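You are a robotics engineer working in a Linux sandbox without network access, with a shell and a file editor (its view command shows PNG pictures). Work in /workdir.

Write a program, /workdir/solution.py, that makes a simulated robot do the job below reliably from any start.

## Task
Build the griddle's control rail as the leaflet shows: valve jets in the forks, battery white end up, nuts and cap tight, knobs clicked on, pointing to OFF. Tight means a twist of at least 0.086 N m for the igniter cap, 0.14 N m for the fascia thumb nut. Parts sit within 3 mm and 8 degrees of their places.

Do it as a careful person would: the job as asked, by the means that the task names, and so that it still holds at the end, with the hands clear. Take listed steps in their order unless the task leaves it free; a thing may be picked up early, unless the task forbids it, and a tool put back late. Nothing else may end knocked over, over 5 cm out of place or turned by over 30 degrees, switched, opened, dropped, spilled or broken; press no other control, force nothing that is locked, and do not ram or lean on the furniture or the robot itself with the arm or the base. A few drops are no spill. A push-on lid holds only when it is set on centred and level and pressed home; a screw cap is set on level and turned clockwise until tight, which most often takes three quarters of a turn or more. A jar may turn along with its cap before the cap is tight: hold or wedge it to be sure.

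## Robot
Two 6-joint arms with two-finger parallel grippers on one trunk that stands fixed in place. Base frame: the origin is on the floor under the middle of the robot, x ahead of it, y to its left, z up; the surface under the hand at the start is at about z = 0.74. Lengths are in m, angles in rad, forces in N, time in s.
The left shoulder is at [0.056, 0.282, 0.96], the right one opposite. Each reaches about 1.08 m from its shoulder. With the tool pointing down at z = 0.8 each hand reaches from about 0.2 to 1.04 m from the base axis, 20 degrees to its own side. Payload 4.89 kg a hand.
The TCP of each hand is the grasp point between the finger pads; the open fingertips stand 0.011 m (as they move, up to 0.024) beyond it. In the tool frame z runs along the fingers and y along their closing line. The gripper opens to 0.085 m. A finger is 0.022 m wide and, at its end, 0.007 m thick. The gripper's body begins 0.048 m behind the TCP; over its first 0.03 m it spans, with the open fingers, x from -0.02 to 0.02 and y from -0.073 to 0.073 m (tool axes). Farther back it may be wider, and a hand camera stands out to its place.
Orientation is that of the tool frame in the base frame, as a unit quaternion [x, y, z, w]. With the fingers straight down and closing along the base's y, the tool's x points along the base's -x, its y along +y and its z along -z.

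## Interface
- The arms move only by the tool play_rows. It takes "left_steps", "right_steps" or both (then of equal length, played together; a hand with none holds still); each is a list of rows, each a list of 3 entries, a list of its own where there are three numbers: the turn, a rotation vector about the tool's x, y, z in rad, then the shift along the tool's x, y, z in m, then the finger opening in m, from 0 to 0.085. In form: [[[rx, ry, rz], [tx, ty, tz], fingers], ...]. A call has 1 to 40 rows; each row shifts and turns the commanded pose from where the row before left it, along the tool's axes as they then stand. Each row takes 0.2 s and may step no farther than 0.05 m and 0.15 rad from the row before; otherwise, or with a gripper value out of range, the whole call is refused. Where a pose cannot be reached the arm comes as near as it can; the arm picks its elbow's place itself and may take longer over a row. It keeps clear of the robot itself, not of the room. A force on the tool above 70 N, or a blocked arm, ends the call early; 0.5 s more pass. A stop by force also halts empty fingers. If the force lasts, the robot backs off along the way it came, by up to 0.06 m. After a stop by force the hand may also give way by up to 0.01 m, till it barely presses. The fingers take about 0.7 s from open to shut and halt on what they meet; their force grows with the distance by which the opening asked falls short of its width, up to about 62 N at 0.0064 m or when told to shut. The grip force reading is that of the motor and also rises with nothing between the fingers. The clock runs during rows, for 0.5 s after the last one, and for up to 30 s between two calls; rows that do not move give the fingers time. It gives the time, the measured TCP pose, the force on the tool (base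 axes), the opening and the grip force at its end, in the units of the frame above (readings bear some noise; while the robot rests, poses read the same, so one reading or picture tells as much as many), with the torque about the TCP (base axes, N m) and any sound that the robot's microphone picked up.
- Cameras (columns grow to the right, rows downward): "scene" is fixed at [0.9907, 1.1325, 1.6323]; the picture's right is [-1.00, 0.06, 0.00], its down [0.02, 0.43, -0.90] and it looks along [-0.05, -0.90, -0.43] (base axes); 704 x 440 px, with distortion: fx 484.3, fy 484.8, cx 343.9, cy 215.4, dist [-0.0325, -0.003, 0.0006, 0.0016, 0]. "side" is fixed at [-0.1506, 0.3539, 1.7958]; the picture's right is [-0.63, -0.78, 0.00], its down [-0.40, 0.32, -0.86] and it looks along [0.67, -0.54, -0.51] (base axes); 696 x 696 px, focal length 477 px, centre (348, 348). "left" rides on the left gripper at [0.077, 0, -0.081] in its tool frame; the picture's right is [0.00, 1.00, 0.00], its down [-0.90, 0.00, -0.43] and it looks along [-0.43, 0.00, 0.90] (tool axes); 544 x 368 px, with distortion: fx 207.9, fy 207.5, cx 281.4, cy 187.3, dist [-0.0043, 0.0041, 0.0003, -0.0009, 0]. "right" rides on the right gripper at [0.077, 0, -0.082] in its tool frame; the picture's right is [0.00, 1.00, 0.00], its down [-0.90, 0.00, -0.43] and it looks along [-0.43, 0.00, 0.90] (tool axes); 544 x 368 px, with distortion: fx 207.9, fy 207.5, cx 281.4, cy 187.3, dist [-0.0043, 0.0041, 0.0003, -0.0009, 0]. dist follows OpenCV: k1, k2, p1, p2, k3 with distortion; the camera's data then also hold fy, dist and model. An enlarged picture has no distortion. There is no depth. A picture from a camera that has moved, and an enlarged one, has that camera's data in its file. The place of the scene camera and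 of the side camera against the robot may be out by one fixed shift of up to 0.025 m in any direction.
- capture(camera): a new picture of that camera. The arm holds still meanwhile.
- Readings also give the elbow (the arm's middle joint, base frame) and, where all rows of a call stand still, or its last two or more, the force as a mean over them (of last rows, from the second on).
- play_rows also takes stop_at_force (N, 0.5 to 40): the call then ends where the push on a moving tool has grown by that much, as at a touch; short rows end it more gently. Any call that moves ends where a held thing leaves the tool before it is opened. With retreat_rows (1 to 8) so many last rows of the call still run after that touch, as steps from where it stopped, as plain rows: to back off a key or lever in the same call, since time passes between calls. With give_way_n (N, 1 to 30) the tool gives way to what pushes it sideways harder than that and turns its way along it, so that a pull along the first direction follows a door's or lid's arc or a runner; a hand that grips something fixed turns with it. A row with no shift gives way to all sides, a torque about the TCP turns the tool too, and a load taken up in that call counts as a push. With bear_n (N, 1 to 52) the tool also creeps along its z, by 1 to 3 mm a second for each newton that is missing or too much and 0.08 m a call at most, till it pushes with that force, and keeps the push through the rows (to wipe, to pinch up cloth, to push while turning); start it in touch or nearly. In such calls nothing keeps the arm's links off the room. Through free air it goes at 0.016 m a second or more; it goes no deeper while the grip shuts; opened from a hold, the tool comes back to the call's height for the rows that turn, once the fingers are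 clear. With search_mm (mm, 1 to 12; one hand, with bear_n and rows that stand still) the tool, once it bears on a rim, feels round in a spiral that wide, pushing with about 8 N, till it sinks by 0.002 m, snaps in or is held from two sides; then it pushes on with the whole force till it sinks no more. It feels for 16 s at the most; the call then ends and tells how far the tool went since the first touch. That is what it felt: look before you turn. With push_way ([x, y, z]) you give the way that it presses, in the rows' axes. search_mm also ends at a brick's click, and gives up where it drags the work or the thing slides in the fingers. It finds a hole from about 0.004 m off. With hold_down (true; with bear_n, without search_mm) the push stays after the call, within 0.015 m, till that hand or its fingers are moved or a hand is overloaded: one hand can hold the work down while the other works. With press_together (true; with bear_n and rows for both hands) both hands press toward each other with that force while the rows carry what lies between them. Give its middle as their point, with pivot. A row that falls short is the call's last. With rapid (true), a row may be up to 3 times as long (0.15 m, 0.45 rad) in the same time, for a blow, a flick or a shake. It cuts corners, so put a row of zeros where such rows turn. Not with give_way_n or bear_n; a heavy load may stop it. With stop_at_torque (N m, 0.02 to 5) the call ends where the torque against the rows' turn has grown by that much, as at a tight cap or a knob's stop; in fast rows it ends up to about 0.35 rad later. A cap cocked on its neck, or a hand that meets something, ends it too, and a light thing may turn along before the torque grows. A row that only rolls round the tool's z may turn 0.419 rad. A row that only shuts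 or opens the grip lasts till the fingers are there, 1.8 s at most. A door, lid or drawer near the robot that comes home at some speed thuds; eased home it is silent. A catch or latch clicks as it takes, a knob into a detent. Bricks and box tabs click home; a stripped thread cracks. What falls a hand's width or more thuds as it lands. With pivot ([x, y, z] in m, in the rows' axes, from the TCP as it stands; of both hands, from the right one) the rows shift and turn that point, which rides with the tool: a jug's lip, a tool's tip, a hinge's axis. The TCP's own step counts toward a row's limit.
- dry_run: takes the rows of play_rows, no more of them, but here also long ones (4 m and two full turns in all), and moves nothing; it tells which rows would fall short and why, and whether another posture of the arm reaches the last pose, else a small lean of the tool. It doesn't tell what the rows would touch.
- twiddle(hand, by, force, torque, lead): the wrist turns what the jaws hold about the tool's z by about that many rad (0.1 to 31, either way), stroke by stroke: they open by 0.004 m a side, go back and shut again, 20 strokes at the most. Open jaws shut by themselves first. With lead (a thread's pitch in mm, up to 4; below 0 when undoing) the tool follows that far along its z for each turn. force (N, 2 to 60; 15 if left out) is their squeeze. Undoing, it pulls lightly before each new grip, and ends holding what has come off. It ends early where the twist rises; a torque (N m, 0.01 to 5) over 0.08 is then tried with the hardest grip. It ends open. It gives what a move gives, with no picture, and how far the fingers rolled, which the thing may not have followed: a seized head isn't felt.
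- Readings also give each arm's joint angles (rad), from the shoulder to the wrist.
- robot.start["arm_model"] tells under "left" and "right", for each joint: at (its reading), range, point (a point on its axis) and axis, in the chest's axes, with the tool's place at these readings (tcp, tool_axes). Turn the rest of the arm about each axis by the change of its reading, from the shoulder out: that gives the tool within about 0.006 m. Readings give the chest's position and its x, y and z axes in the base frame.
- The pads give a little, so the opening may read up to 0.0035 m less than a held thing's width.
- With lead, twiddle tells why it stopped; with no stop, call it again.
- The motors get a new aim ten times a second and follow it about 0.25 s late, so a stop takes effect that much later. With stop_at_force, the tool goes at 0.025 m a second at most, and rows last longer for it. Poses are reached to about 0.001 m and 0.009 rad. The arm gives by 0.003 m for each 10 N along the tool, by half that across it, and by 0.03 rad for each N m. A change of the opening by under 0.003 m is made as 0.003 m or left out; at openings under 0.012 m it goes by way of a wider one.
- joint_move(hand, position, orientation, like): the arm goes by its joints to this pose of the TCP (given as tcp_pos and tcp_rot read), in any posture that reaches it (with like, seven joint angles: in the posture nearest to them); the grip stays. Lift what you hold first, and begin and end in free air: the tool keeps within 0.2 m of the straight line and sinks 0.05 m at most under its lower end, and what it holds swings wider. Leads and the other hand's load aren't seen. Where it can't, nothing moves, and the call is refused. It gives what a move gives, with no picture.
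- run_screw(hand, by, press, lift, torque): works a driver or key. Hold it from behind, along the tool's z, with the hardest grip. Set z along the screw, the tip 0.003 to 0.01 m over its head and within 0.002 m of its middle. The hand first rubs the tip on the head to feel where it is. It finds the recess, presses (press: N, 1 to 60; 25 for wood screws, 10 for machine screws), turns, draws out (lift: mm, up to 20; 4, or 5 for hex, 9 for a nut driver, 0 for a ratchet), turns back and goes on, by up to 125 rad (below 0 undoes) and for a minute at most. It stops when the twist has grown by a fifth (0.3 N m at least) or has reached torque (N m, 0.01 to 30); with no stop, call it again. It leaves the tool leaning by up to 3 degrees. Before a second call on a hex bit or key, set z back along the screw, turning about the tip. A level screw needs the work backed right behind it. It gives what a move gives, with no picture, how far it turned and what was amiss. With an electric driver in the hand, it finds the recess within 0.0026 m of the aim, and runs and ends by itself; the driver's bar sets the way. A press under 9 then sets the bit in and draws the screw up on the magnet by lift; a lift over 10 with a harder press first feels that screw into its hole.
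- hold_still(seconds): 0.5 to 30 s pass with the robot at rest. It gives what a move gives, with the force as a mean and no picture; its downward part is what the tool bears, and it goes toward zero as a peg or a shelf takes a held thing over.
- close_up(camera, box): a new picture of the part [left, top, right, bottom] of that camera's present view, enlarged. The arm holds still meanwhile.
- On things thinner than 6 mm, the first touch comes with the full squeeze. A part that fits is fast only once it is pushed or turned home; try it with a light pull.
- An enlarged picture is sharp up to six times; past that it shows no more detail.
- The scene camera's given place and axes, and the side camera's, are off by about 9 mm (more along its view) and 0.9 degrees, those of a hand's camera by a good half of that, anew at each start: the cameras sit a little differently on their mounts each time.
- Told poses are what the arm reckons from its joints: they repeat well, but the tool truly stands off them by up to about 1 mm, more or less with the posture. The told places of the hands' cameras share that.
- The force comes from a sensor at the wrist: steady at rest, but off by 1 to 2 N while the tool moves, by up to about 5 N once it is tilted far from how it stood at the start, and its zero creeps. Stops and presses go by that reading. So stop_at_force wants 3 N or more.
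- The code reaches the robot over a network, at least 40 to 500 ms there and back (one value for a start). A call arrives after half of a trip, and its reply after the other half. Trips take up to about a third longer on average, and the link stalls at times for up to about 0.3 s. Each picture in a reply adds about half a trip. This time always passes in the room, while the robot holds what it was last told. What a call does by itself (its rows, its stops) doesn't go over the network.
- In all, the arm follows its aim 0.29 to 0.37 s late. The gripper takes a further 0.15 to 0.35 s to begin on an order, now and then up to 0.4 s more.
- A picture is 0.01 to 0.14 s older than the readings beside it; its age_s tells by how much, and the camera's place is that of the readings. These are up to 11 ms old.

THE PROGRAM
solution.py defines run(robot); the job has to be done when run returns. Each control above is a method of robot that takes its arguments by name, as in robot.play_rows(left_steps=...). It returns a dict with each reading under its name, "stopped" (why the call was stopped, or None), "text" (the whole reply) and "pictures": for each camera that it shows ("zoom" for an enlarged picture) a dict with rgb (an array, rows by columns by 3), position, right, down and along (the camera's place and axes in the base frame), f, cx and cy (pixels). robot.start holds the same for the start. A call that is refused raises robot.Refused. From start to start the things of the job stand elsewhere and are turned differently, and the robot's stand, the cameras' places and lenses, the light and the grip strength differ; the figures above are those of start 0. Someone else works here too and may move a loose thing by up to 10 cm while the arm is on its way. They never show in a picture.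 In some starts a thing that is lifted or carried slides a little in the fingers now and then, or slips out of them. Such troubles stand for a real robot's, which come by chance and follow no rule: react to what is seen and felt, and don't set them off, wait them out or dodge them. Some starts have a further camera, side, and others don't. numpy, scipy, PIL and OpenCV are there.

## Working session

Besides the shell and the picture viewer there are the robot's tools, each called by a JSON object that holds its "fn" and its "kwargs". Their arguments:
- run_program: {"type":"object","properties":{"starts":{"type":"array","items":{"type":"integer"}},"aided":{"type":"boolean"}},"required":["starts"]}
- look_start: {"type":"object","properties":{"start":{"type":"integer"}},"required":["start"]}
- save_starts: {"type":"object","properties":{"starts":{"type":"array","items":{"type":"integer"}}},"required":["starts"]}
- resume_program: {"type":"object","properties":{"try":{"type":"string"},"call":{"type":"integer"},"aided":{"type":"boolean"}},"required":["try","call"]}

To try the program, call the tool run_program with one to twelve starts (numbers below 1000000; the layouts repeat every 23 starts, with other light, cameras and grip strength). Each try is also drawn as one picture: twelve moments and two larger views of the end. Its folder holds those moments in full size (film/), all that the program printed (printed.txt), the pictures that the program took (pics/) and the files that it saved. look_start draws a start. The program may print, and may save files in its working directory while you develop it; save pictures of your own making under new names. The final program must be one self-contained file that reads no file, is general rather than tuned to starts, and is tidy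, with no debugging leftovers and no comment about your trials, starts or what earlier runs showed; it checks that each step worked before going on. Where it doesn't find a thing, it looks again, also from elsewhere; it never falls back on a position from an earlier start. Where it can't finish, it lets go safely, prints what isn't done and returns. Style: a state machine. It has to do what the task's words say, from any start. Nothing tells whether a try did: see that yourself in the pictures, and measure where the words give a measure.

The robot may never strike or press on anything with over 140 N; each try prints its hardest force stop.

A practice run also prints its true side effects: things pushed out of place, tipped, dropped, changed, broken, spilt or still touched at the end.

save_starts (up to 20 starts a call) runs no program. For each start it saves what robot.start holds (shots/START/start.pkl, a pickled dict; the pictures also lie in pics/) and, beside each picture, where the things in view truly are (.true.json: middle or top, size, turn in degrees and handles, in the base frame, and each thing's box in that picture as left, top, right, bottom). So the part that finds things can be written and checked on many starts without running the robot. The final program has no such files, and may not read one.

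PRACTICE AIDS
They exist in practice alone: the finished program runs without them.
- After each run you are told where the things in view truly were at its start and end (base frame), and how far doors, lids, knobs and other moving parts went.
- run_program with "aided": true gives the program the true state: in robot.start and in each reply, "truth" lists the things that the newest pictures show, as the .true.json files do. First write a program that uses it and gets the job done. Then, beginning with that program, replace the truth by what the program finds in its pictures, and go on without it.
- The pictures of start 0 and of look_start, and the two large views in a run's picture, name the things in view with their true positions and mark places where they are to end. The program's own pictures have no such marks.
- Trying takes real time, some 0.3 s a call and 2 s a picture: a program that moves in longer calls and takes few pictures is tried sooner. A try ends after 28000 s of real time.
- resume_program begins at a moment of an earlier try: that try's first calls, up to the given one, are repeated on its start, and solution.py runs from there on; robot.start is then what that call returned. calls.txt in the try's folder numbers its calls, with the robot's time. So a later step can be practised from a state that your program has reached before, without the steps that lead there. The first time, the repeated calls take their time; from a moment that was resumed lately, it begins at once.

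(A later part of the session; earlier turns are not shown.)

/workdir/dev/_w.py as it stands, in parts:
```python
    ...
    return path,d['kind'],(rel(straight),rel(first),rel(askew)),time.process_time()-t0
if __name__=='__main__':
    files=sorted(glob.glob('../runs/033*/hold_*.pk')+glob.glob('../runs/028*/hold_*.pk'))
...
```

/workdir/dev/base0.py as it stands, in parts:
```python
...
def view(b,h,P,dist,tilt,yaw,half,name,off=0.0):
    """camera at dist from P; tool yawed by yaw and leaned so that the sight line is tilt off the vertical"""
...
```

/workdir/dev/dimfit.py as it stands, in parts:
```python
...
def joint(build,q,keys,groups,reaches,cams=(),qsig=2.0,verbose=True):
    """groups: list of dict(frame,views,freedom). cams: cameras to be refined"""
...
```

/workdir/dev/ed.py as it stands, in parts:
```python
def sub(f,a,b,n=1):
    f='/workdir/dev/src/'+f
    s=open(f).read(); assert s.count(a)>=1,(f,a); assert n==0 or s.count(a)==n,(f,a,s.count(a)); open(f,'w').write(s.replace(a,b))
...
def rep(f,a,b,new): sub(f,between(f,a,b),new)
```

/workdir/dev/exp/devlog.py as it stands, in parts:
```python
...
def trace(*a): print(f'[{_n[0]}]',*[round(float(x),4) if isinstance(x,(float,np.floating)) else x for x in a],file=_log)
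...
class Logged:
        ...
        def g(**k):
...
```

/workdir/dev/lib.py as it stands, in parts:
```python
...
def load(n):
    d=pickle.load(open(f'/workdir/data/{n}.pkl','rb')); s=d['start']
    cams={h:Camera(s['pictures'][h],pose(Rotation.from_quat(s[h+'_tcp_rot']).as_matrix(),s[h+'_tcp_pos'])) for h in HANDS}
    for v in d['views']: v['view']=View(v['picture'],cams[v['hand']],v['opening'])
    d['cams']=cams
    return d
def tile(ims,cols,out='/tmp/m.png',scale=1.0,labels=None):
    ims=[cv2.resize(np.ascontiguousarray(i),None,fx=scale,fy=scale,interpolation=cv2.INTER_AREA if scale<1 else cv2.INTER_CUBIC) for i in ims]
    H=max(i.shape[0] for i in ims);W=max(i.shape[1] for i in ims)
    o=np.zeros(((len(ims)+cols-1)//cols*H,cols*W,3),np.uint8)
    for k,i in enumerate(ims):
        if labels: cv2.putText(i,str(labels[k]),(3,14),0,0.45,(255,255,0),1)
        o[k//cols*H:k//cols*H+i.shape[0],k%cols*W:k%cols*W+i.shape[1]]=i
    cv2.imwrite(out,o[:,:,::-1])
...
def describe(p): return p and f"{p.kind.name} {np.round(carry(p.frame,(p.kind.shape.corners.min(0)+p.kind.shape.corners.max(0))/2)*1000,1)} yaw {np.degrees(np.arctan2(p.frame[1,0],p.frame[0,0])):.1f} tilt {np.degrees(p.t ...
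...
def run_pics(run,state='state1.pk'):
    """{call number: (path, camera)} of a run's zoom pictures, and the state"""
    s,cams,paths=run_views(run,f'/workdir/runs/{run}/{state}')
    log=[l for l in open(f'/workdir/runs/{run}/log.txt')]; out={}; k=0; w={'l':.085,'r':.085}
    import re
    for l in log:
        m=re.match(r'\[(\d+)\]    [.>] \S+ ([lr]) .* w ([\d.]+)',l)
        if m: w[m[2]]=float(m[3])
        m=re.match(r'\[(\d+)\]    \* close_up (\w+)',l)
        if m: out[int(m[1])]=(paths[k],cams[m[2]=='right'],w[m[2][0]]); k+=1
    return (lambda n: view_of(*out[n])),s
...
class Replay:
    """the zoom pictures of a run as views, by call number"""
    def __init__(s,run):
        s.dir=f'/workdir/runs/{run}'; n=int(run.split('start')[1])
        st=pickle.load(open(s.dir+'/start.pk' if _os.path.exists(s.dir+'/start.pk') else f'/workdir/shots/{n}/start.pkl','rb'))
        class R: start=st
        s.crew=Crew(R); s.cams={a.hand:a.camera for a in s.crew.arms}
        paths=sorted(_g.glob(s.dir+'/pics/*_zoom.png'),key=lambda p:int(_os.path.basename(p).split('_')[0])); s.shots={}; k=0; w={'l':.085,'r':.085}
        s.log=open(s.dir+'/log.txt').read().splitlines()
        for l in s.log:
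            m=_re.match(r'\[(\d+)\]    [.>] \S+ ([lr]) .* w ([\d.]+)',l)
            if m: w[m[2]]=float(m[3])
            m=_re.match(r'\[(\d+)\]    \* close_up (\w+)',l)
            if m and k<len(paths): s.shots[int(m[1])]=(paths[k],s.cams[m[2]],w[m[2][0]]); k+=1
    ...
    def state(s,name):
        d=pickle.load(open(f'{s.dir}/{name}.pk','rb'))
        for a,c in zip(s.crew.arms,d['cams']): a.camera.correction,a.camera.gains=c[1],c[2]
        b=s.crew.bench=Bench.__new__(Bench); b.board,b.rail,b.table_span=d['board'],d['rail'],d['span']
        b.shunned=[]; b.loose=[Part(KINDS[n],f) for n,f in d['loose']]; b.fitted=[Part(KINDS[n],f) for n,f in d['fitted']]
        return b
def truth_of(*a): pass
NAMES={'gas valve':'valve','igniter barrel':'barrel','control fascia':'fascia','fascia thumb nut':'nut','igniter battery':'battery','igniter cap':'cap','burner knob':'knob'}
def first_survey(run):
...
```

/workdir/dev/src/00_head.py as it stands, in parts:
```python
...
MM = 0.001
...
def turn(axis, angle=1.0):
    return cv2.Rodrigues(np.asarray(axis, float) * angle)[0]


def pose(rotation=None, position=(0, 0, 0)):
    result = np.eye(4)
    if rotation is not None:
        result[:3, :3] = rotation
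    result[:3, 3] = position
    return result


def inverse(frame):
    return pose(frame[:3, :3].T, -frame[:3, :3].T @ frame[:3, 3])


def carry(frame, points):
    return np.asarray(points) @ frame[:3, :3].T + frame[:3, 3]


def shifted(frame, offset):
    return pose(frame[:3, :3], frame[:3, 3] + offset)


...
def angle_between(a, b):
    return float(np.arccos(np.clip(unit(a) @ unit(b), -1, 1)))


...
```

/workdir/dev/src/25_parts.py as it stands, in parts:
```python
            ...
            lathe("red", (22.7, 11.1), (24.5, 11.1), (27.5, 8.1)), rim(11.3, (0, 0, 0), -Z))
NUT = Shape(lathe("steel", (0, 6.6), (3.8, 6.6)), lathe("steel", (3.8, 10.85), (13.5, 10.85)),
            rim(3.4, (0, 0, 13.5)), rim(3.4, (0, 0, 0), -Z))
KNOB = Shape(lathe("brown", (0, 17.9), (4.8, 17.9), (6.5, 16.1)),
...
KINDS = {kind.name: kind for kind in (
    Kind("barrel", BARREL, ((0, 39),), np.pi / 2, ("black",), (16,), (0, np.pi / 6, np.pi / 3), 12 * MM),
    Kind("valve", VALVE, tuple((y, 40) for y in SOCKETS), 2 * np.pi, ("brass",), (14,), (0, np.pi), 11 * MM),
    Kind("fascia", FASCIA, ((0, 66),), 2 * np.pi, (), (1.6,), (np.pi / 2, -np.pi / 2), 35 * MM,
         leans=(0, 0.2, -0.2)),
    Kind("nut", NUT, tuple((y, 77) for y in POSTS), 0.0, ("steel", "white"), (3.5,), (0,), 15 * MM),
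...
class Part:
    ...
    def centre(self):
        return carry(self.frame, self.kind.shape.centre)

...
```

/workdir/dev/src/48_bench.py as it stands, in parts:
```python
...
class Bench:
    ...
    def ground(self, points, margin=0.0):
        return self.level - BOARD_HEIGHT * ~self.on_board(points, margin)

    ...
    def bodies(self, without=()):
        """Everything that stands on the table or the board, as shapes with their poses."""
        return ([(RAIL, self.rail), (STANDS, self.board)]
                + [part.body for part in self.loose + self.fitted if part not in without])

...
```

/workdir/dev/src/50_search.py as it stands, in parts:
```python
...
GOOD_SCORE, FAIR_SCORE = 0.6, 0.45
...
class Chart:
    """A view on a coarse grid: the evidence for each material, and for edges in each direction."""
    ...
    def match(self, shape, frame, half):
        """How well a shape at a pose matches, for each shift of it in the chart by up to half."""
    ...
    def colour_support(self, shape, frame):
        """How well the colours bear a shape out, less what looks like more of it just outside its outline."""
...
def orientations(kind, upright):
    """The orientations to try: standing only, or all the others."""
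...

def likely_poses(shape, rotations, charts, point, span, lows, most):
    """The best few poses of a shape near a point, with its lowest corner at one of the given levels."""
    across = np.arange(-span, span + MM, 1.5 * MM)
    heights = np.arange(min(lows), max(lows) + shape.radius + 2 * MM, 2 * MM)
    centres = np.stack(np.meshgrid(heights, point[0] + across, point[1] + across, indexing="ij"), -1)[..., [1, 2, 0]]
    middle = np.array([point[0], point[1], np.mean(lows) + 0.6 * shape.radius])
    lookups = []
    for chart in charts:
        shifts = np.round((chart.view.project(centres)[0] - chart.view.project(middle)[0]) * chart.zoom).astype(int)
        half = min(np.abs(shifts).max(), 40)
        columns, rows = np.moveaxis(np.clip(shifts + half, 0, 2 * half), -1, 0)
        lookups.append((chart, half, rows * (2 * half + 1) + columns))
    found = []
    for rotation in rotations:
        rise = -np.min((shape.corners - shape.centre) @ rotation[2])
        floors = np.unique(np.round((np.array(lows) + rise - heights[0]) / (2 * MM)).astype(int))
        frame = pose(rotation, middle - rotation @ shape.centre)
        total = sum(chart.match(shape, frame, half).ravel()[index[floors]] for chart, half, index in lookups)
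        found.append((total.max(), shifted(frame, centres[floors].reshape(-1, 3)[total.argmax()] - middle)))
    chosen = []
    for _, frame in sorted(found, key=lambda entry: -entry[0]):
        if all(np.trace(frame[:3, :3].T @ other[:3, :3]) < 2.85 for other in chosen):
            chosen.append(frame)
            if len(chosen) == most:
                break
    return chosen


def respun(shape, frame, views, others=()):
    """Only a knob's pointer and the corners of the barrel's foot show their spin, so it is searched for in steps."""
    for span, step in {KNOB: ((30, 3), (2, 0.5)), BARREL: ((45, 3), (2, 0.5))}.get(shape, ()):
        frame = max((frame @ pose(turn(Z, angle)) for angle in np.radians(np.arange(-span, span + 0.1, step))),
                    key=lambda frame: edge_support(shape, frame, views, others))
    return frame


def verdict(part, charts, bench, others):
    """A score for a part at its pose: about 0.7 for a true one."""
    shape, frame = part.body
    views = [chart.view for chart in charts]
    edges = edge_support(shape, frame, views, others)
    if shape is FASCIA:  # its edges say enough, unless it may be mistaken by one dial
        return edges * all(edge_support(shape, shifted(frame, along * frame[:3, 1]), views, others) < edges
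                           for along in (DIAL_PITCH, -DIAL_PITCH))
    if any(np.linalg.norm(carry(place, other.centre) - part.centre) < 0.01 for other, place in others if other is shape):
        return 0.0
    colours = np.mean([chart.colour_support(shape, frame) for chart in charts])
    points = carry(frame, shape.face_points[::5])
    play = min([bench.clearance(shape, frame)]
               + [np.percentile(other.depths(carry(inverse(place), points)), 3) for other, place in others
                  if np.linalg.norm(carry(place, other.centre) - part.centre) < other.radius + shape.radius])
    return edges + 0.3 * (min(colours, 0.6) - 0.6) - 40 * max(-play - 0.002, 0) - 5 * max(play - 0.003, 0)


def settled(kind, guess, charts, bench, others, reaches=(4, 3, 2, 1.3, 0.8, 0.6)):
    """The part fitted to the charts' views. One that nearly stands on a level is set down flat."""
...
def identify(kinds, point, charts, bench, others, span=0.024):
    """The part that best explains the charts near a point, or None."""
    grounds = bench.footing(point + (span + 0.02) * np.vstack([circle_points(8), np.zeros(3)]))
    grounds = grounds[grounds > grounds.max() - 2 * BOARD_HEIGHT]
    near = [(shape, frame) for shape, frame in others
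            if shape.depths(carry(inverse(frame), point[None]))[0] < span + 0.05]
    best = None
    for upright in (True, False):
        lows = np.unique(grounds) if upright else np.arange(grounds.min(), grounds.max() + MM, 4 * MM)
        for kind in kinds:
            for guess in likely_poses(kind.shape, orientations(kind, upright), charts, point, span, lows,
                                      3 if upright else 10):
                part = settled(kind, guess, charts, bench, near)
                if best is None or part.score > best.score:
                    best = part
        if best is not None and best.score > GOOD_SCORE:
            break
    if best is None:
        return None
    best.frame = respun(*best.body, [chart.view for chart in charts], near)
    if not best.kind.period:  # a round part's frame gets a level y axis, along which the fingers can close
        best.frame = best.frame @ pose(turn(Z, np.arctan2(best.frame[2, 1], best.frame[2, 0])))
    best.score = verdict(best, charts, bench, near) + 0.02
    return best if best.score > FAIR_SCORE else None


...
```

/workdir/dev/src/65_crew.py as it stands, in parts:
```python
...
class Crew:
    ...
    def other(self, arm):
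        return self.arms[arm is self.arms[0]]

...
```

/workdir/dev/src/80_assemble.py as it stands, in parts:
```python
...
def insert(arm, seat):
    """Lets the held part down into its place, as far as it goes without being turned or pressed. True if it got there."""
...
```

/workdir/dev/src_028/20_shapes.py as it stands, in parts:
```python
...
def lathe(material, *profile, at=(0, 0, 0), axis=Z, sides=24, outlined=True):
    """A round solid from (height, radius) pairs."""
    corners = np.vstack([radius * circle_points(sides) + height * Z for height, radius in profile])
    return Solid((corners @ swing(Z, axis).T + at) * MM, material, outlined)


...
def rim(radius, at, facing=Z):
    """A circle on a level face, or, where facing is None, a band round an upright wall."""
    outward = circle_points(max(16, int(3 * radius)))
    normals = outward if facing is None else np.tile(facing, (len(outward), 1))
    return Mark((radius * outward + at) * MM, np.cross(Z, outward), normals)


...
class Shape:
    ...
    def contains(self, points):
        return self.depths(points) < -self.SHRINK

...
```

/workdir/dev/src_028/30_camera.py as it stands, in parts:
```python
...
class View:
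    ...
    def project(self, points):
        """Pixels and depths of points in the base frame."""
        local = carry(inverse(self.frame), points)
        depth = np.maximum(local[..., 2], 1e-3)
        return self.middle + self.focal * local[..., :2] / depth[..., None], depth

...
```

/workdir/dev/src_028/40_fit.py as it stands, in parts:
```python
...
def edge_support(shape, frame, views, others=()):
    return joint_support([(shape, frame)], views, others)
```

```bash
cd /workdir/dev; cat > nutset.py <<'E'
from lib import *
import re,os,glob
def cases(run):
    r=Replay(run); L=r.log; out=[]
    saves=[(int(re.match(r'\[(\d+)\]',l)[1]),l.split()[-1][:-3]) for l in L if 'SAVED' in l]
    if not saves or not os.path.exists(r.dir+'/start.pk'): return out
    for i,l in enumerate(L):
        m=re.match(r'\[(\d+)\] inspect \[(.*?)\] (\[.*?\]) (.*)',l)
        if not m: continue
        n=int(m[1]); pt=np.array(m[2].split(),float); kinds=eval(m[3])
        calls=[c for c in r.shots if c<=n][-2:]
        if calls[-1]!=n: continue
        T=None
        for l2 in L[i:]:
            if 'STATE pick' in l2: break
            if ' truth [' in l2 and 'gas valve' in l2 and 'fascia thumb nut' in l2: T=eval(l2.split(' truth ')[1]); break
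        st=[s for c,s in saves if c<=n]
        if T is None: continue
        nuts=[t for t in T if t[0]=='fascia thumb nut' and np.linalg.norm(np.array(t[1])-pt)<0.028 and abs(t[1][2]-0.837)>0.0011]
        if nuts or 'nut' in kinds:
            out.append(dict(run=run,calls=calls,pt=pt,kinds=kinds,was=m[4],state=st[-1] if st else None,nut=nuts[0] if nuts else None,T=T))
    return out
if __name__=='__main__':
    C=[]
    for d in sorted(glob.glob('/workdir/runs/0[23]*')):
        run=os.path.basename(d)
        if run[:3] in ('022','023','024','026','027','028','033','037'):
            try: C+=cases(run)
            except Exception as e: print(run,repr(e))
    pickle.dump(C,open('nutcases.pk','wb'))
    pos=[c for c in C if c['nut']]; print(len(C),len(pos))
    import collections; print(collections.Counter(round(c['nut'][3]/15)*15 for c in pos))
    for c in pos:
        if not c['was'].startswith('nut') or float(c['was'].split()[-1])<0.66 or c['nut'][3]>5: print(c['run'],c['calls'],c['nut'][1:4],c['was'])
E
python3 nutset.py
```

```text
636 205
Counter({0: 160, 90: 34, 30: 6, 180: 3, 60: 2})
022_start10 [44, 46] ([0.69, -0.35, 0.759], -90.0, 0) none
022_start12 [73, 75] ([0.634, 0.069, 0.749], 5.0, 24) nut [634.5  67.9 749.3] yaw -2.1 tilt 23.5 s 0.83
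022_start14 [69, 71] ([0.637, 0.024, 0.751], -90.0, 90) battery [613.1   5.  764.9] yaw 5.5 tilt 0.0 s 0.81
022_start14 [69, 71] ([0.637, 0.024, 0.751], -90.0, 90) nut [637.8  24.5 750.4] yaw 85.2 tilt 89.7 s 0.75
023_start19 [72, 74] ([0.74, -0.35, 0.759], -90.0, 0) nut [ 739.7 -349.   758.4] yaw 4.3 tilt 0.0 s 0.65
023_start21 [48, 50] ([0.74, -0.3, 0.759], -90.0, 0) none
023_start22 [56, 58] ([0.762, -0.216, 0.759], 100.0, 0) none
023_start22 [93, 95] ([0.687, 0.04, 0.751], 90.0, 90) nut [686.5  41.  750.9] yaw 89.7 tilt 89.9 s 0.71
024_start37 [69, 71] ([0.637, 0.024, 0.751], -90.0, 90) battery [612.4   4.7 765.6] yaw 6.8 tilt 0.0 s 0.87
024_start37 [69, 71] ([0.637, 0.024, 0.751], -90.0, 90) nut [637.1  23.9 750.8] yaw -89.9 tilt 90.2 s 0.74
024_start42 [52, 54] ([0.74, -0.35, 0.759], -90.0, 0) none
024_start51 [64, 66] ([0.69, -0.15, 0.759], -90.0, 0) none
024_start51 [73, 75] ([0.626, 0.006, 0.751], 92.0, 90) nut [625.6   5.8 748.7] yaw -170.9 tilt 93.0 s 0.62
026_start30 [60, 62] ([0.634, -0.111, 0.749], -64.0, 24) nut [ 635.1 -111.3  747.3] yaw 3.7 tilt 21.5 s 0.86
026_start37 [73, 75] ([0.637, 0.024, 0.751], -90.0, 90) nut [637.5  23.9 751.5] yaw -87.0 tilt 89.8 s 0.77
026_start38 [44, 46] ([0.744, -0.262, 0.759], 12.0, 0) nut [ 742.4 -262.2  759.6] yaw -7.1 tilt 0.0 s 0.65
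026_start42 [52, 54] ([0.74, -0.35, 0.759], -90.0, 0) none
026_start45 [89, 91] ([0.687, 0.04, 0.751], 90.0, 90) nut [687.3  41.2 751.6] yaw 93.8 tilt 90.2 s 0.77
026_start45 [400, 402] ([0.784, 0.11, 0.763], 91.0, 90) nut [784.2 110.8 763.8] yaw -90.7 tilt 90.1 s 0.75
026_start45 [457, 459] ([0.784, 0.111, 0.763], 90.0, 90) nut [783.4 113.5 761.7] yaw -53.0 tilt 86.0 s 0.57
026_start45 [562, 564] ([0.783, 0.11, 0.763], 90.0, 90) nut [783.3 110.8 763.5] yaw 90.6 tilt 90.4 s 0.75
027_start35 [69, 71] ([0.634, 0.069, 0.749], 5.0, 24) nut [634.8  68.2 749.2] yaw 8.4 tilt 23.6 s 0.83
027_start40 [52, 54] ([0.7, -0.143, 0.759], 83.0, 0) none
027_start45 [60, 62] ([0.762, -0.216, 0.759], 100.0, 0) nut [ 761.1 -215.4  759.3] yaw 162.5 tilt 0.0 s 0.64
027_start45 [65, 67] ([0.687, 0.04, 0.751], 90.0, 90) nut [687.4  41.2 751.7] yaw 179.8 tilt 90.5 s 0.78
027_start49 [93, 95] ([0.636, 0.018, 0.75], -92.0, 53) nut [637.3  17.4 750.9] yaw 3.3 tilt 52.5 s 0.75
027_start60 [52, 54] ([0.69, -0.15, 0.759], -90.0, 0) none
027_start60 [93, 95] ([0.637, 0.024, 0.751], -90.0, 90) none
027_start60 [97, 99] ([0.637, 0.024, 0.751], -90.0, 90) none
027_start60 [325, 327] ([0.637, 0.024, 0.751], -90.0, 90) nut [637.3  23.8 752.1] yaw -0.0 tilt 89.8 s 0.75
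027_start65 [52, 54] ([0.74, -0.35, 0.759], -90.0, 0) none
027_start74 [48, 50] ([0.69, -0.15, 0.759], -90.0, 0) none
027_start74 [73, 75] ([0.626, 0.006, 0.751], 92.0, 90) nut [626.3   5.1 749.1] yaw -179.7 tilt 90.5 s 0.64
027_start74 [286, 288] ([0.685, -0.016, 0.763], 151.0, 90) none
027_start74 [294, 296] ([0.685, -0.016, 0.763], 151.0, 90) nut [685.2 -17.  762.4] yaw -119.5 tilt 91.7 s 0.72
028_start33 [44, 46] ([0.69, -0.35, 0.759], -90.0, 0) none
028_start52 [48, 50] ([0.69, -0.3, 0.759], -90.0, 0) nut [ 690.9 -301.4  758.2] yaw -14.9 tilt 1.4 s 0.65
028_start52 [48, 50] ([0.69, -0.3, 0.759], -90.0, 0) none
028_start61 [72, 74] ([0.744, -0.262, 0.759], 12.0, 0) nut [ 743.9 -263.2  758.7] yaw -176.5 tilt 0.0 s 0.58
028_start65 [285, 287] ([0.65, -0.223, 0.747], 162.0, 0) nut [ 649.3 -224.7  747.5] yaw 175.8 tilt 0.0 s 0.62
028_start88 [52, 54] ([0.74, -0.35, 0.759], -90.0, 0) none
033_start100 [44, 46] ([0.712, -0.344, 0.759], 130.0, 0) none
033_start101 [48, 50] ([0.74, -0.3, 0.759], -90.0, 0) nut [ 740.5 -299.9  759.5] yaw -41.4 tilt 0.0 s 0.65
033_start103 [64, 66] ([0.68, -0.268, 0.759], 35.0, 0) none
033_start104 [69, 71] ([0.634, 0.069, 0.749], 5.0, 24) nut [635.4  69.3 749.7] yaw 8.4 tilt 22.8 s 0.88
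033_start106 [69, 71] ([0.637, 0.024, 0.751], -90.0, 90) battery [612.2   6.3 765.6] yaw 145.7 tilt 0.0 s 0.87
033_start106 [69, 71] ([0.637, 0.024, 0.751], -90.0, 90) nut [637.   25.5 750.8] yaw -0.7 tilt 89.7 s 0.74
033_start106 [281, 283] ([0.637, 0.024, 0.751], -90.0, 90) nut [637.   25.6 751.1] yaw 1.4 tilt 89.7 s 0.70
033_start108 [64, 66] ([0.698, -0.104, 0.759], -113.0, 0) nut [ 697.5 -103.8  758.5] yaw -57.2 tilt 0.0 s 0.61
033_start108 [102, 104] ([0.69, -0.25, 0.759], -90.0, 0) nut [ 689.4 -249.9  758.6] yaw 78.4 tilt 0.0 s 0.58
033_start111 [52, 54] ([0.74, -0.35, 0.759], -90.0, 0) nut [ 738.9 -351.4  758.9] yaw 153.8 tilt 0.0 s 0.61
033_start113 [96, 98] ([0.755, -0.218, 0.759], 20.0, 0) none
033_start113 [100, 102] ([0.74, -0.3, 0.759], -90.0, 0) nut [ 740.9 -300.7  758.8] yaw -50.0 tilt 0.0 s 0.64
033_start114 [89, 91] ([0.687, 0.04, 0.751], 90.0, 90) nut [687.6  42.1 750.7] yaw -0.2 tilt 89.8 s 0.79
033_start99 [60, 62] ([0.634, -0.111, 0.749], -64.0, 24) nut [ 635.  -110.9  748.3] yaw -1.8 tilt 22.4 s 0.89
037_start117 [315, 317] ([0.66, 0.022, 0.759], -67.0, 180) nut [660.4  22.3 759.5] yaw 82.0 tilt 180.0 s 0.57
037_start117 [319, 321] ([0.66, 0.022, 0.759], -67.0, 180) nut [660.5  22.4 759.7] yaw 23.9 tilt 180.0 s 0.58
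037_start117 [394, 396] ([0.66, 0.022, 0.759], -67.0, 180) nut [660.3  22.3 759.5] yaw 100.6 tilt 180.0 s 0.58
037_start117 [508, 510] ([0.681, 0.036, 0.763], -180.0, 90) none
037_start117 [526, 528] ([0.681, 0.036, 0.763], -180.0, 90) nut [679.2  44.4 759.9] yaw 59.3 tilt 28.5 s 0.46
037_start117 [604, 606] ([0.681, 0.036, 0.763], -180.0, 90) none
037_start117 [608, 610] ([0.681, 0.036, 0.763], -180.0, 90) none
037_start117 [710, 712] ([0.681, 0.036, 0.763], -180.0, 90) none
037_start117 [821, 823] ([0.681, 0.036, 0.763], -180.0, 90) none
037_start117 [892, 894] ([0.681, 0.036, 0.763], -180.0, 90) nut [678.8  45.  763.1] yaw 38.4 tilt 164.4 s 0.47
037_start117 [896, 898] ([0.681, 0.036, 0.763], -180.0, 90) nut [679.8  41.2 759.8] yaw 115.7 tilt 0.0 s 0.46
037_start117 [1000, 1002] ([0.681, 0.036, 0.763], -180.0, 90) none
037_start118 [93, 95] ([0.636, 0.018, 0.75], -92.0, 53) nut [636.6  17.8 750.9] yaw 4.2 tilt 52.3 s 0.75
037_start118 [371, 373] ([0.634, 0.005, 0.749], -68.0, 27) nut [634.8   5.2 749.3] yaw -13.8 tilt 24.4 s 0.81
037_start120 [73, 75] ([0.626, 0.006, 0.751], 92.0, 90) nut [626.6   7.2 748.6] yaw -176.7 tilt 91.0 s 0.65
037_start120 [277, 279] ([0.626, -0.057, 0.751], 15.0, 90) nut [626.3 -56.5 750.8] yaw 102.9 tilt 92.3 s 0.67
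037_start120 [300, 302] ([0.626, -0.057, 0.751], 15.0, 90) nut [626.  -52.6 749.7] yaw 103.4 tilt 86.3 s 0.60
037_start125 [44, 46] ([0.69, -0.35, 0.759], -90.0, 0) nut [ 689.7 -349.8  759.7] yaw -64.4 tilt 0.0 s 0.65
037_start125 [44, 46] ([0.69, -0.35, 0.759], -90.0, 0) none
037_start134 [52, 54] ([0.74, -0.35, 0.759], -90.0, 0) none
```

```bash
cd /workdir/dev; sed -n 40,60p dimfit.py; cat > nutb.py <<'E'
from lib import *
C=pickle.load(open('nutcases.pk','rb')); K=KINDS['nut']
_R={}
def setup(c):
    r=_R.get(c['run']) or _R.setdefault(c['run'],Replay(c['run']))
    b=r.state(c['state'] or 'state1')
    if not c['state']: b.fitted=[]
    b.loose=[p for p in b.loose if p.kind.name!='nut' and any(NAMES.get(t[0])==p.kind.name and np.linalg.norm(np.array(t[1][:2])-p.centre[:2])<0.016 for t in c['T'])]
    views=[r(n) for n in c['calls']]
    return b,views
def mid(p): return carry(p.frame,(0,0,0.0068))
def right(p,c):
    return p is not None and c['nut'] is not None and np.linalg.norm(mid(p)-c['nut'][1])<0.0042 and abs(np.degrees(p.tilt)-c['nut'][3])<9
def true_pose(c,b,views):
    charts=[Chart(v,b,b.bodies()) for v in views]; t=np.radians(c['nut'][3]); best=None
    for az in (np.arange(0,6.28,0.3) if 0.1<t<3 else [0]):
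        R=turn(Z,az)@turn(Y,t); g=pose(R,np.array(c['nut'][1])+(0.0003,0.0004,0.0004)-R@(0,0,0.0068))
        p=settled(K,g,charts,b,b.bodies(),(2,1.3,0.8,0.6))
        if right(p,c) and (best is None or p.score>best.score): best=p
    return best
E
cat > _z.py <<'E'
from nutb import *
seen=set(); out=[]
for i,c in enumerate(C):
    if c['nut'] and (c['run'],tuple(c['calls'])) not in seen:
        seen.add((c['run'],tuple(c['calls'])))
        b,views=setup(c); p=true_pose(c,b,views)
        if p is None or p.score<0.62: print(i,c['run'],c['calls'],c['nut'][1:4],describe(p),np.round((c['pt']-c['nut'][1])*1000),flush=True)
        out.append((i,None if p is None else p.frame,p and p.score))
pickle.dump(out,open('nuttrue.pk','wb')); s=np.array([o[2] or 0 for o in out]); print(len(s),np.percentile(s,[2,5,10,25,50,75]))
E
time python3 _z.py
```

```text
            t=tot[nk+6*gi:nk+6*gi+6]; g['tw']=g['tw']+t; g['frame']=g['frame']@twisted(t)
        for ci,c in enumerate(cams):
            o=nk+6*len(groups)+6*ci; c.correction=c.correction@twisted(tot[o:o+6])
    if verbose: print('support',round(np.mean(np.concatenate([m.support() for m,_,_ in Ms])),3),{k:round(float(v),2) for k,v in q.items()})
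    return q
def rail_truth(d):
    t=[t for t in d['truth'] if t['name']=='gas rail']
    if t: return pose(None,[t[0]['centre'][0],t[0]['centre'][1]-0.013,0.752])
    t=[t for t in d['truth'] if t['name']=='griddle board'][0]
    return pose(None,[t['centre'][0]-0.015,t['centre'][1],0.752])
63 023_start22 [93, 95] ([0.687, 0.04, 0.751], 90.0, 90) nut [687.2  41.1 750.8] yaw -55.0 tilt 91.3 s 0.52 [-0. -4. 13.]
117 024_start51 [73, 75] ([0.626, 0.006, 0.751], 92.0, 90) nut [625.1   7.  753.3] yaw -43.9 tilt 92.5 s 0.39 [ 1. -5. 13.]
237 027_start74 [73, 75] ([0.626, 0.006, 0.751], 92.0, 90) nut [626.8   5.2 747.8] yaw 37.3 tilt 91.1 s 0.55 [-4. -1.  1.]
293 028_start61 [72, 74] ([0.744, -0.262, 0.759], 12.0, 0) nut [ 743.9 -263.2  758.7] yaw -4.9 tilt 0.0 s 0.59 [ 1. -0.  5.]
366 033_start108 [64, 66] ([0.698, -0.104, 0.759], -113.0, 0) nut [ 697.5 -103.8  758.5] yaw -1.3 tilt 0.0 s 0.62 [-0. -0.  5.]
369 033_start108 [102, 104] ([0.69, -0.25, 0.759], -90.0, 0) nut [ 689.4 -249.9  758.6] yaw 5.9 tilt 0.0 s 0.58 [2. 0. 5.]
395 037_start115 [56, 58] ([0.631, -0.22, 0.747], 64.0, 0) None [-1.  0.  6.]
398 037_start116 [44, 46] ([0.74, -0.2, 0.759], -90.0, 0) None [-1. -1.  5.]
399 037_start116 [48, 50] ([0.657, -0.028, 0.747], 150.0, 0) None [-1. -1.  5.]
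411 037_start117 [315, 317] ([0.66, 0.022, 0.759], -67.0, 180) nut [660.4  22.3 759.4] yaw -178.6 tilt 180.0 s 0.57 [1. 1. 6.]
412 037_start117 [319, 321] ([0.66, 0.022, 0.759], -67.0, 180) nut [660.5  22.3 759.7] yaw 177.2 tilt 180.0 s 0.59 [ 8. 15.  6.]
427 037_start117 [394, 396] ([0.66, 0.022, 0.759], -67.0, 180) nut [660.3  22.4 759.5] yaw -178.5 tilt 180.0 s 0.57 [ 1. -2.  6.]
588 037_start120 [300, 302] ([0.626, -0.057, 0.751], 15.0, 90) nut [627.  -56.3 749.6] yaw -127.7 tilt 93.7 s 0.55 [-2.  6.  1.]
179 [0.4618 0.5801 0.6358 0.6747 0.7137 0.7462]
real	0m44.412s
user	0m39.693s
sys	0m0.541s
```

```bash
cd /workdir/dev; cat > _z.py <<'E'
from nutb import *
import dimfit
for n in ('Edges','carry','inverse','twisted','MM'): pass
TR=pickle.load(open('nuttrue.pk','rb'))
def build(q,sides=24):
    return Shape(lathe("steel",(0,q['rc']),(q['hc'],q['rc'])),lathe("steel",(q['hc'],q['rb']),(q['h'],q['rb']),sides=sides),rim(q['r1'],(0,0,q['h'])),rim(q['r0'],(0,0,0),-Z))
groups=[]; ims=[]
for i,f,s in TR:
    if f is None or s<0.55: continue
    c=C[i]
    if c['nut'][3]<5 and i%4: continue
    b,views=setup(c); groups.append(dict(frame=f,views=views,freedom=np.array([.05,.05,1e-4,.002,.002,.002]),others=b.bodies(),i=i,tilt=c['nut'][3]))
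print(len(groups))
q=dict(rc=6.6,hc=3.8,rb=10.85,h=13.5,r1=3.4,r0=3.4)
for sel in (lambda g:g['tilt']>5,lambda g:g['tilt']<5,lambda g:g['tilt']>150):
  for rc in (6.6,5.8):
    dimfit.joint(build,{**q,'rc':rc},list(q),[dict(g) for g in groups if sel(g)],(1.2,1,0.8,0.6,0.6,0.5))
def crop(v,f,half=17):
    c,z=v.project(carry(f,NUT.centre)[None]); s=v.focal/z[0]*MM; k=300/(2*half*s)
    M=np.array([[k,0,150-k*c[0,0]],[0,k,150-k*c[0,1]]]); return cv2.warpAffine(np.ascontiguousarray(v.rgb),M,(300,300),flags=cv2.INTER_CUBIC)
for i,f,s in TR:
    if i in (63,117,237,293,366,369,411,588): b,views=setup(C[i]); ims+=[crop(v,f) for v in views]
tile(ims,4)
E
time python3 _z.py
```

```text
73
support 0.84 {'rc': 6.01, 'hc': 3.95, 'rb': 10.76, 'h': 13.47, 'r1': 3.1, 'r0': 3.45}
support 0.84 {'rc': 6.0, 'hc': 3.96, 'rb': 10.75, 'h': 13.48, 'r1': 3.1, 'r0': 3.44}
support 0.866 {'rc': 6.6, 'hc': 4.03, 'rb': 10.66, 'h': 13.26, 'r1': 3.24, 'r0': 3.4}
support 0.866 {'rc': 5.8, 'hc': 4.03, 'rb': 10.66, 'h': 13.26, 'r1': 3.24, 'r0': 3.4}
support 0.843 {'rc': 5.87, 'hc': 4.36, 'rb': 10.53, 'h': 14.33, 'r1': 3.4, 'r0': 3.63}
support 0.845 {'rc': 5.72, 'hc': 4.11, 'rb': 10.54, 'h': 14.04, 'r1': 3.4, 'r0': 3.57}
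real	0m11.208s
user	0m11.016s
sys	0m0.502s
```

View /tmp/m.png

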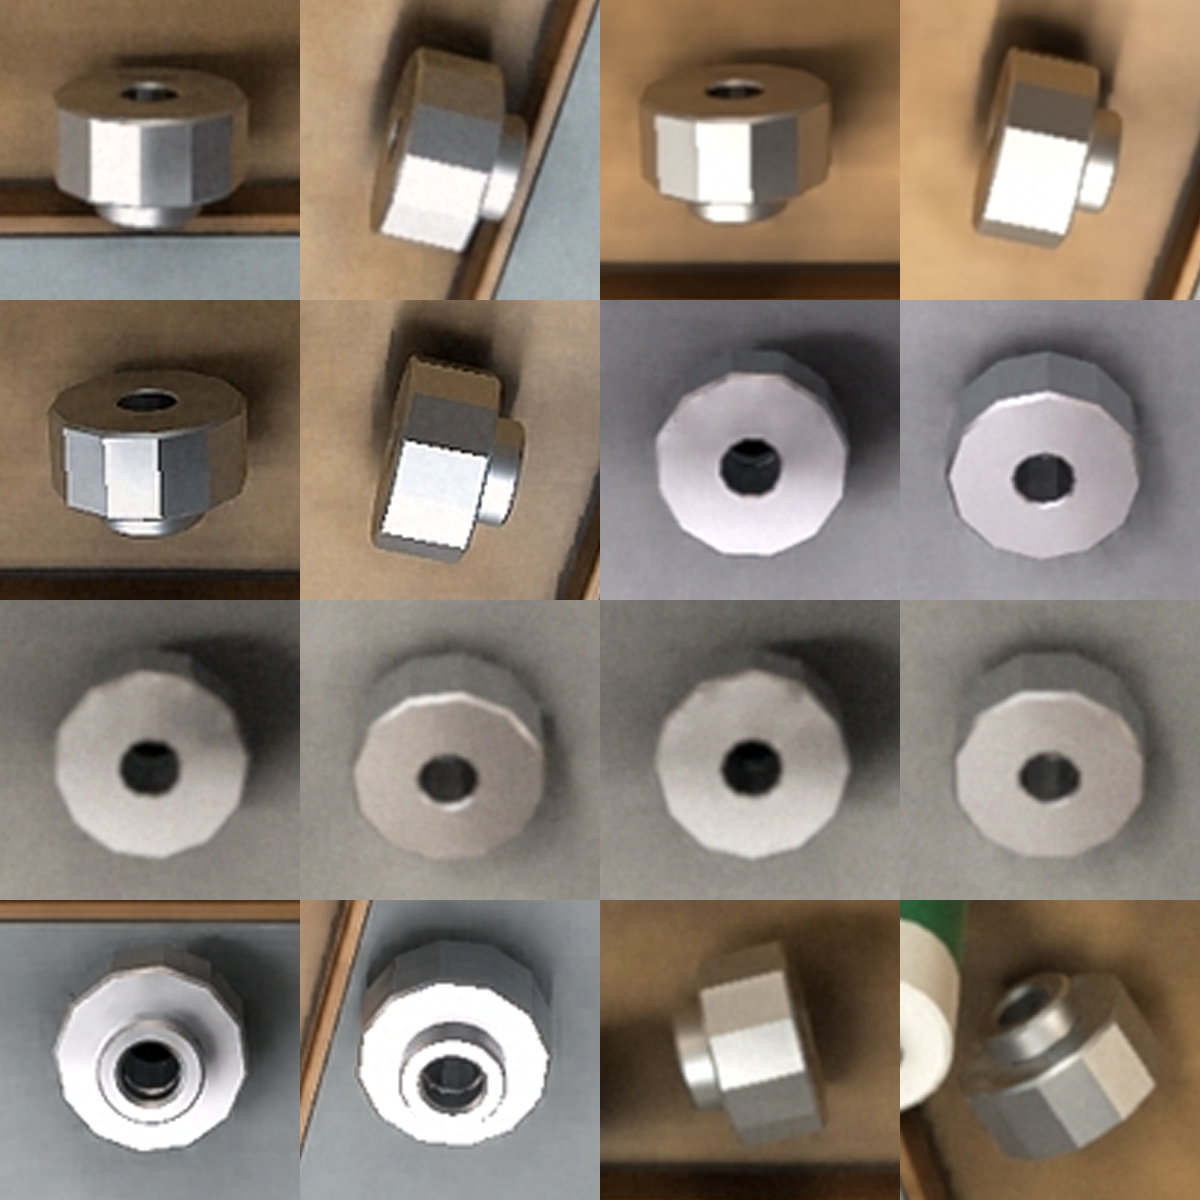

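```bash
cd /workdir/dev; cat > nutbench.py <<'E'
from nutb import *
import multiprocessing as mp
def one(i):
    c=C[i]; b,views=setup(c); charts=[Chart(v,b,b.bodies()) for v in views]; t=time.time()
    p=identify([K],c['pt'],charts,b,b.bodies())
    if p is None: return i,False,0,None,time.time()-t,0,0
    return i,right(p,c),p.score,describe(p),time.time()-t,edge_support(NUT,p.frame,views,b.bodies()),np.mean([ch.colour_support(NUT,p.frame) for ch in charts])
if __name__=='__main__':
    seen=set(); idx=[]
    for i,c in enumerate(C):
        key=(c['run'],tuple(c['calls']))
        if key in seen: continue
        seen.add(key)
        if c['nut'] and (c['nut'][3]>5 or i%3==0 or not c['was'].startswith('nut') or float(c['was'].split()[-1])<0.66): idx.append(i)
        elif not c['nut'] and (c['was'].startswith('nut') or i%6==0): idx.append(i)
    with mp.Pool(2) as P: res=P.map(one,idx,chunksize=4)
    pickle.dump(res,open('/tmp/nutres.pk','wb'))
    pos=[r for r in res if C[r[0]]['nut']]; neg=[r for r in res if not C[r[0]]['nut']]
    print('pos',len(pos),'right',sum(r[1] for r in pos),'right&good',sum(r[1] and r[2]>GOOD_SCORE for r in pos),'time',np.mean([r[4] for r in res]))
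    for r in pos:
        if not r[1] or r[2]<0.63: c=C[r[0]]; print('  P',r[0],c['run'],c['nut'][1:4],r[1],r[3],np.round(r[5:],2))
    print('neg',len(neg),'fair',sum(r[2]>0 for r in neg))
    for r in sorted(neg,key=lambda r:-r[2])[:14]: c=C[r[0]]; print('  N',r[0],c['run'],r[3],np.round(r[5:],2))
E
OMP_NUM_THREADS=1 OPENBLAS_NUM_THREADS=1 timeout 570 python3 nutbench.py
```

```text
pos 93 right 82 right&good 76 time 0.46118718354813176
  P 237 027_start74 ([0.626, 0.006, 0.751], 92.0, 90) True nut [626.9   5.2 747.7] yaw -176.2 tilt 91.5 s 0.56 [0.76 0.01]
  P 240 027_start74 ([0.685, -0.016, 0.763], 151.0, 90) False None [0 0]
  P 293 028_start61 ([0.744, -0.262, 0.759], 12.0, 0) True nut [ 743.9 -263.2  758.7] yaw -170.3 tilt 0.0 s 0.59 [0.67 0.28]
  P 307 028_start65 ([0.65, -0.223, 0.747], 162.0, 0) True nut [ 649.3 -224.7  747.5] yaw 173.7 tilt 0.0 s 0.62 [0.62 0.54]
  P 366 033_start108 ([0.698, -0.104, 0.759], -113.0, 0) True nut [ 697.5 -103.8  758.5] yaw -69.5 tilt 0.0 s 0.61 [0.7  0.25]
  P 369 033_start108 ([0.69, -0.25, 0.759], -90.0, 0) True nut [ 689.4 -249.9  758.6] yaw 41.9 tilt 0.0 s 0.59 [0.7  0.14]
  P 379 033_start111 ([0.74, -0.35, 0.759], -90.0, 0) True nut [ 738.9 -351.4  758.9] yaw 150.4 tilt 0.0 s 0.61 [0.66 0.36]
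  P 411 037_start117 ([0.66, 0.022, 0.759], -67.0, 180) True nut [660.4  22.3 759.4] yaw 126.1 tilt 180.0 s 0.56 [0.61 0.37]
  P 412 037_start117 ([0.66, 0.022, 0.759], -67.0, 180) True nut [660.5  22.4 759.7] yaw 19.3 tilt 180.0 s 0.59 [0.63 0.4 ]
  P 427 037_start117 ([0.66, 0.022, 0.759], -67.0, 180) True nut [660.3  22.4 759.6] yaw 141.0 tilt 180.0 s 0.57 [0.62 0.38]
  P 451 037_start117 ([0.681, 0.036, 0.763], -180.0, 90) False None [0 0]
  P 452 037_start117 ([0.681, 0.036, 0.763], -180.0, 90) False None [0 0]
  P 467 037_start117 ([0.681, 0.036, 0.763], -180.0, 90) False None [0 0]
  P 468 037_start117 ([0.681, 0.036, 0.763], -180.0, 90) False None [0 0]
  P 489 037_start117 ([0.681, 0.036, 0.763], -180.0, 90) False nut [679.   46.4 761.2] yaw 89.3 tilt 87.6 s 0.48 [0.49 0.68]
  P 513 037_start117 ([0.681, 0.036, 0.763], -180.0, 90) False None [0 0]
  P 527 037_start117 ([0.681, 0.036, 0.763], -180.0, 90) False nut [678.7  44.9 763.1] yaw 39.8 tilt 163.4 s 0.47 [0.45 0.63]
  P 528 037_start117 ([0.681, 0.036, 0.763], -180.0, 90) False nut [679.8  41.1 759.8] yaw 108.3 tilt 0.0 s 0.46 [0.45 0.56]
  P 549 037_start117 ([0.681, 0.036, 0.763], -180.0, 90) False None [0 0]
  P 588 037_start120 ([0.626, -0.057, 0.751], 15.0, 90) False nut [626.  -52.6 749.9] yaw 103.3 tilt 85.9 s 0.59 [0.66 0.31]
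neg 100 fair 32
  N 540 037_start117 nut [ 797.  -113.4  835.8] yaw -132.2 tilt 168.2 s 0.61 [ 0.87 -0.05]
  N 421 037_start117 nut [ 797.1 -113.3  835.6] yaw -121.8 tilt 168.0 s 0.60 [ 0.85 -0.04]
  N 278 028_start54 nut [ 787.  -360.4  759.7] yaw -10.1 tilt 20.8 s 0.59 [0.57 0.59]
  N 446 037_start117 nut [ 796.5 -113.9  836.7] yaw -60.8 tilt 180.0 s 0.56 [ 0.81 -0.07]
  N 480 037_start117 nut [ 796.6 -113.9  836.7] yaw -90.5 tilt 180.0 s 0.55 [ 0.81 -0.08]
  N 507 037_start117 nut [ 796.3 -114.4  834.1] yaw -141.5 tilt 1.7 s 0.55 [ 0.81 -0.05]
  N 522 037_start117 nut [ 796.8 -114.   836.6] yaw -10.6 tilt 180.0 s 0.54 [ 0.8  -0.08]
  N 264 028_start54 nut [684.4  94.2 762.3] yaw -176.2 tilt 93.4 s 0.52 [0.52 0.55]
  N 208 027_start49 nut [937.5 301.1 759.7] yaw 74.2 tilt 8.5 s 0.52 [0.53 0.49]
  N 462 037_start117 nut [ 796.4 -114.3  836.7] yaw -42.1 tilt 180.0 s 0.51 [ 0.78 -0.09]
  N 273 028_start54 nut [815.3  35.5 764.1] yaw 0.1 tilt 107.0 s 0.51 [0.49 0.59]
  N 295 028_start61 nut [978.5 292.4 764.5] yaw -178.2 tilt 114.8 s 0.51 [0.52 0.5 ]
  N 565 037_start117 nut [ 796.5 -114.2  836.6] yaw -75.4 tilt 180.0 s 0.50 [ 0.76 -0.06]
  N 298 028_start61 nut [917.4 346.9 761.2] yaw -90.4 tilt 86.8 s 0.50 [0.55 0.37]
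```

```bash
cd /workdir/dev; cp -r src src_037; python3 - <<'E'
import sys; sys.path.insert(0,'/workdir/dev')
from ed import *
sub('25_parts.py','''NUT = Shape(lathe("steel", (0, 6.6), (3.8, 6.6)), lathe("steel", (3.8, 10.85), (13.5, 10.85)),
            rim(3.4, (0, 0, 13.5)), rim(3.4, (0, 0, 0), -Z))''','''NUT = Shape(lathe("steel", (0, 5.9), (4, 5.9)), lathe("steel", (4, 10.75), (13.5, 10.75)),
            rim(3.25, (0, 0, 13.5)), rim(3.5, (0, 0, 0), -Z))''')
rep('50_search.py','def likely_poses(','def respun(','''def likely_poses(shape, rotations, charts, point, span, lows):
    """The best few poses of a shape near a point at each sort of tilt, with its lowest corner at one of some levels."""
    across = np.arange(-span, span + MM, 1.5 * MM)
    heights = np.arange(min(lows), max(lows) + shape.radius + 2 * MM, 2 * MM)
    centres = np.stack(np.meshgrid(heights, point[0] + across, point[1] + across, indexing="ij"), -1)[..., [1, 2, 0]]
    headroom = centres[..., 2] - charts[0].bench.ground(centres, -0.7 * shape.radius)
    middle = np.array([point[0], point[1], np.mean(lows) + 0.6 * shape.radius])
    lookups = []
    for chart in charts:
        shifts = np.round((chart.view.project(centres)[0] - chart.view.project(middle)[0]) * chart.zoom).astype(int)
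        half = min(np.abs(shifts).max(), 40)
        columns, rows = np.moveaxis(np.clip(shifts + half, 0, 2 * half), -1, 0)
        lookups.append((chart, half, rows * (2 * half + 1) + columns))
    found = []
    for rotation in rotations:
        rise = -np.min((shape.corners - shape.centre) @ rotation[2])
        floors = np.unique(np.round((np.array(lows) + rise - heights[0]) / (2 * MM)).astype(int))
        frame = pose(rotation, middle - rotation @ shape.centre)
        total = sum(chart.match(shape, frame, half).ravel()[index[floors]] for chart, half, index in lookups)
        total -= headroom[floors] < rise - 3 * MM
        found.append((total.max(), shifted(frame, centres[floors].reshape(-1, 3)[total.argmax()] - middle)))
    sorts = {}
    for rank, (_, frame) in enumerate(sorted(found, key=lambda entry: -entry[0])):
        chosen = sorts.setdefault(int(angle_between(frame[:3, 2], Z) / 0.35), [])
        if len(chosen) < (3 if rank < 40 else 2) and all(np.trace(frame[:3, :3].T @ other[:3, :3]) < 2.85 for other in chosen):
            chosen.append(frame)
    return sum(sorts.values(), [])


''')
sub('50_search.py','''            for guess in likely_poses(kind.shape, orientations(kind, upright), charts, point, span, lows,
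                                      3 if upright else 10):''','''            for guess in likely_poses(kind.shape, orientations(kind, upright), charts, point, span, lows):''')
sub('50_search.py','''    if any(np.linalg.norm(carry(place, other.centre) - part.centre) < 0.01 for other, place in others if other is shape):''',
'''    if any(other.contains(carry(inverse(place), part.centre[None]))[0] for other, place in others):''')
E
OMP_NUM_THREADS=1 OPENBLAS_NUM_THREADS=1 timeout 570 python3 nutbench.py
```

```text
pos 93 right 85 right&good 84 time 0.6725296801236009
  P 242 027_start74 ([0.685, -0.016, 0.763], 151.0, 90) True nut [683.4 -15.6 761.9] yaw -113.3 tilt 92.4 s 0.47 [0.54 0.28]
  P 293 028_start61 ([0.744, -0.262, 0.759], 12.0, 0) True nut [ 743.9 -263.2  758.6] yaw 152.7 tilt 0.0 s 0.62 [0.69 0.29]
  P 359 033_start106 ([0.637, 0.024, 0.751], -90.0, 90) True nut [637.8  25.5 750.7] yaw -177.8 tilt 94.0 s 0.61 [0.69 0.24]
  P 412 037_start117 ([0.66, 0.022, 0.759], -67.0, 180) False nut [660.7  22.6 755.3] yaw 104.1 tilt 2.5 s 0.64 [0.78 0.43]
  P 451 037_start117 ([0.681, 0.036, 0.763], -180.0, 90) False nut [679.3  46.8 768.7] yaw 92.0 tilt 91.3 s 0.50 [0.51 0.54]
  P 452 037_start117 ([0.681, 0.036, 0.763], -180.0, 90) False nut [679.  46. 763.] yaw 88.1 tilt 92.5 s 0.53 [0.51 0.62]
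  P 467 037_start117 ([0.681, 0.036, 0.763], -180.0, 90) False nut [678.9  46.  763.5] yaw 86.7 tilt 87.1 s 0.52 [0.5  0.66]
  P 489 037_start117 ([0.681, 0.036, 0.763], -180.0, 90) False nut [680.4  44.2 760.2] yaw -115.1 tilt 163.6 s 0.49 [0.49 0.58]
  P 513 037_start117 ([0.681, 0.036, 0.763], -180.0, 90) False nut [679.3  42.6 764. ] yaw 90.5 tilt 90.1 s 0.49 [0.48 0.58]
  P 527 037_start117 ([0.681, 0.036, 0.763], -180.0, 90) False nut [679.   46.  763.2] yaw 89.9 tilt 94.6 s 0.51 [0.49 0.63]
  P 549 037_start117 ([0.681, 0.036, 0.763], -180.0, 90) False nut [679.6  46.4 764.2] yaw 88.5 tilt 86.3 s 0.49 [0.47 0.65]
neg 100 fair 26
  N 270 028_start54 nut [ 761.7 -299.8  766.2] yaw 178.1 tilt 115.0 s 0.53 [0.53 0.54]
  N 208 027_start49 nut [936.8 302.1 765.2] yaw 108.9 tilt 60.8 s 0.53 [0.51 0.63]
  N 473 037_start117 nut [704.7 -80.6 764. ] yaw -172.9 tilt 104.2 s 0.52 [0.54 0.47]
  N 276 028_start54 nut [867.7 -75.8 763.4] yaw 177.3 tilt 103.3 s 0.52 [0.5  0.65]
  N 269 028_start54 nut [864.8 -73.9 763.3] yaw -179.0 tilt 68.7 s 0.51 [0.5  0.56]
  N 410 037_start117 nut [704.6 -80.5 763.2] yaw -172.9 tilt 105.6 s 0.50 [0.5  0.51]
  N 264 028_start54 nut [683.8  94.1 762.6] yaw 177.0 tilt 106.0 s 0.50 [0.5  0.61]
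  N 337 033_start103 nut [892.6 329.8 759.7] yaw -43.1 tilt 0.0 s 0.50 [0.48 0.68]
  N 278 028_start54 nut [ 783.9 -361.5  761.7] yaw -169.5 tilt 25.2 s 0.49 [0.47 0.6 ]
  N 192 027_start35 nut [675.7 179.  766.5] yaw -173.7 tilt 90.6 s 0.49 [0.48 0.64]
  N 175 026_start45 nut [ 815.9 -108.9  763.8] yaw 179.8 tilt 90.6 s 0.49 [0.52 0.45]
  N 297 028_start61 nut [831.4 150.1 764. ] yaw 178.7 tilt 107.6 s 0.49 [0.48 0.58]
  N 271 028_start54 nut [815.5  36.5 764.6] yaw 0.6 tilt 107.4 s 0.49 [0.47 0.63]
  N 252 028_start47 nut [797.4 360.9 763.8] yaw -100.8 tilt 85.6 s 0.49 [0.48 0.54]
```

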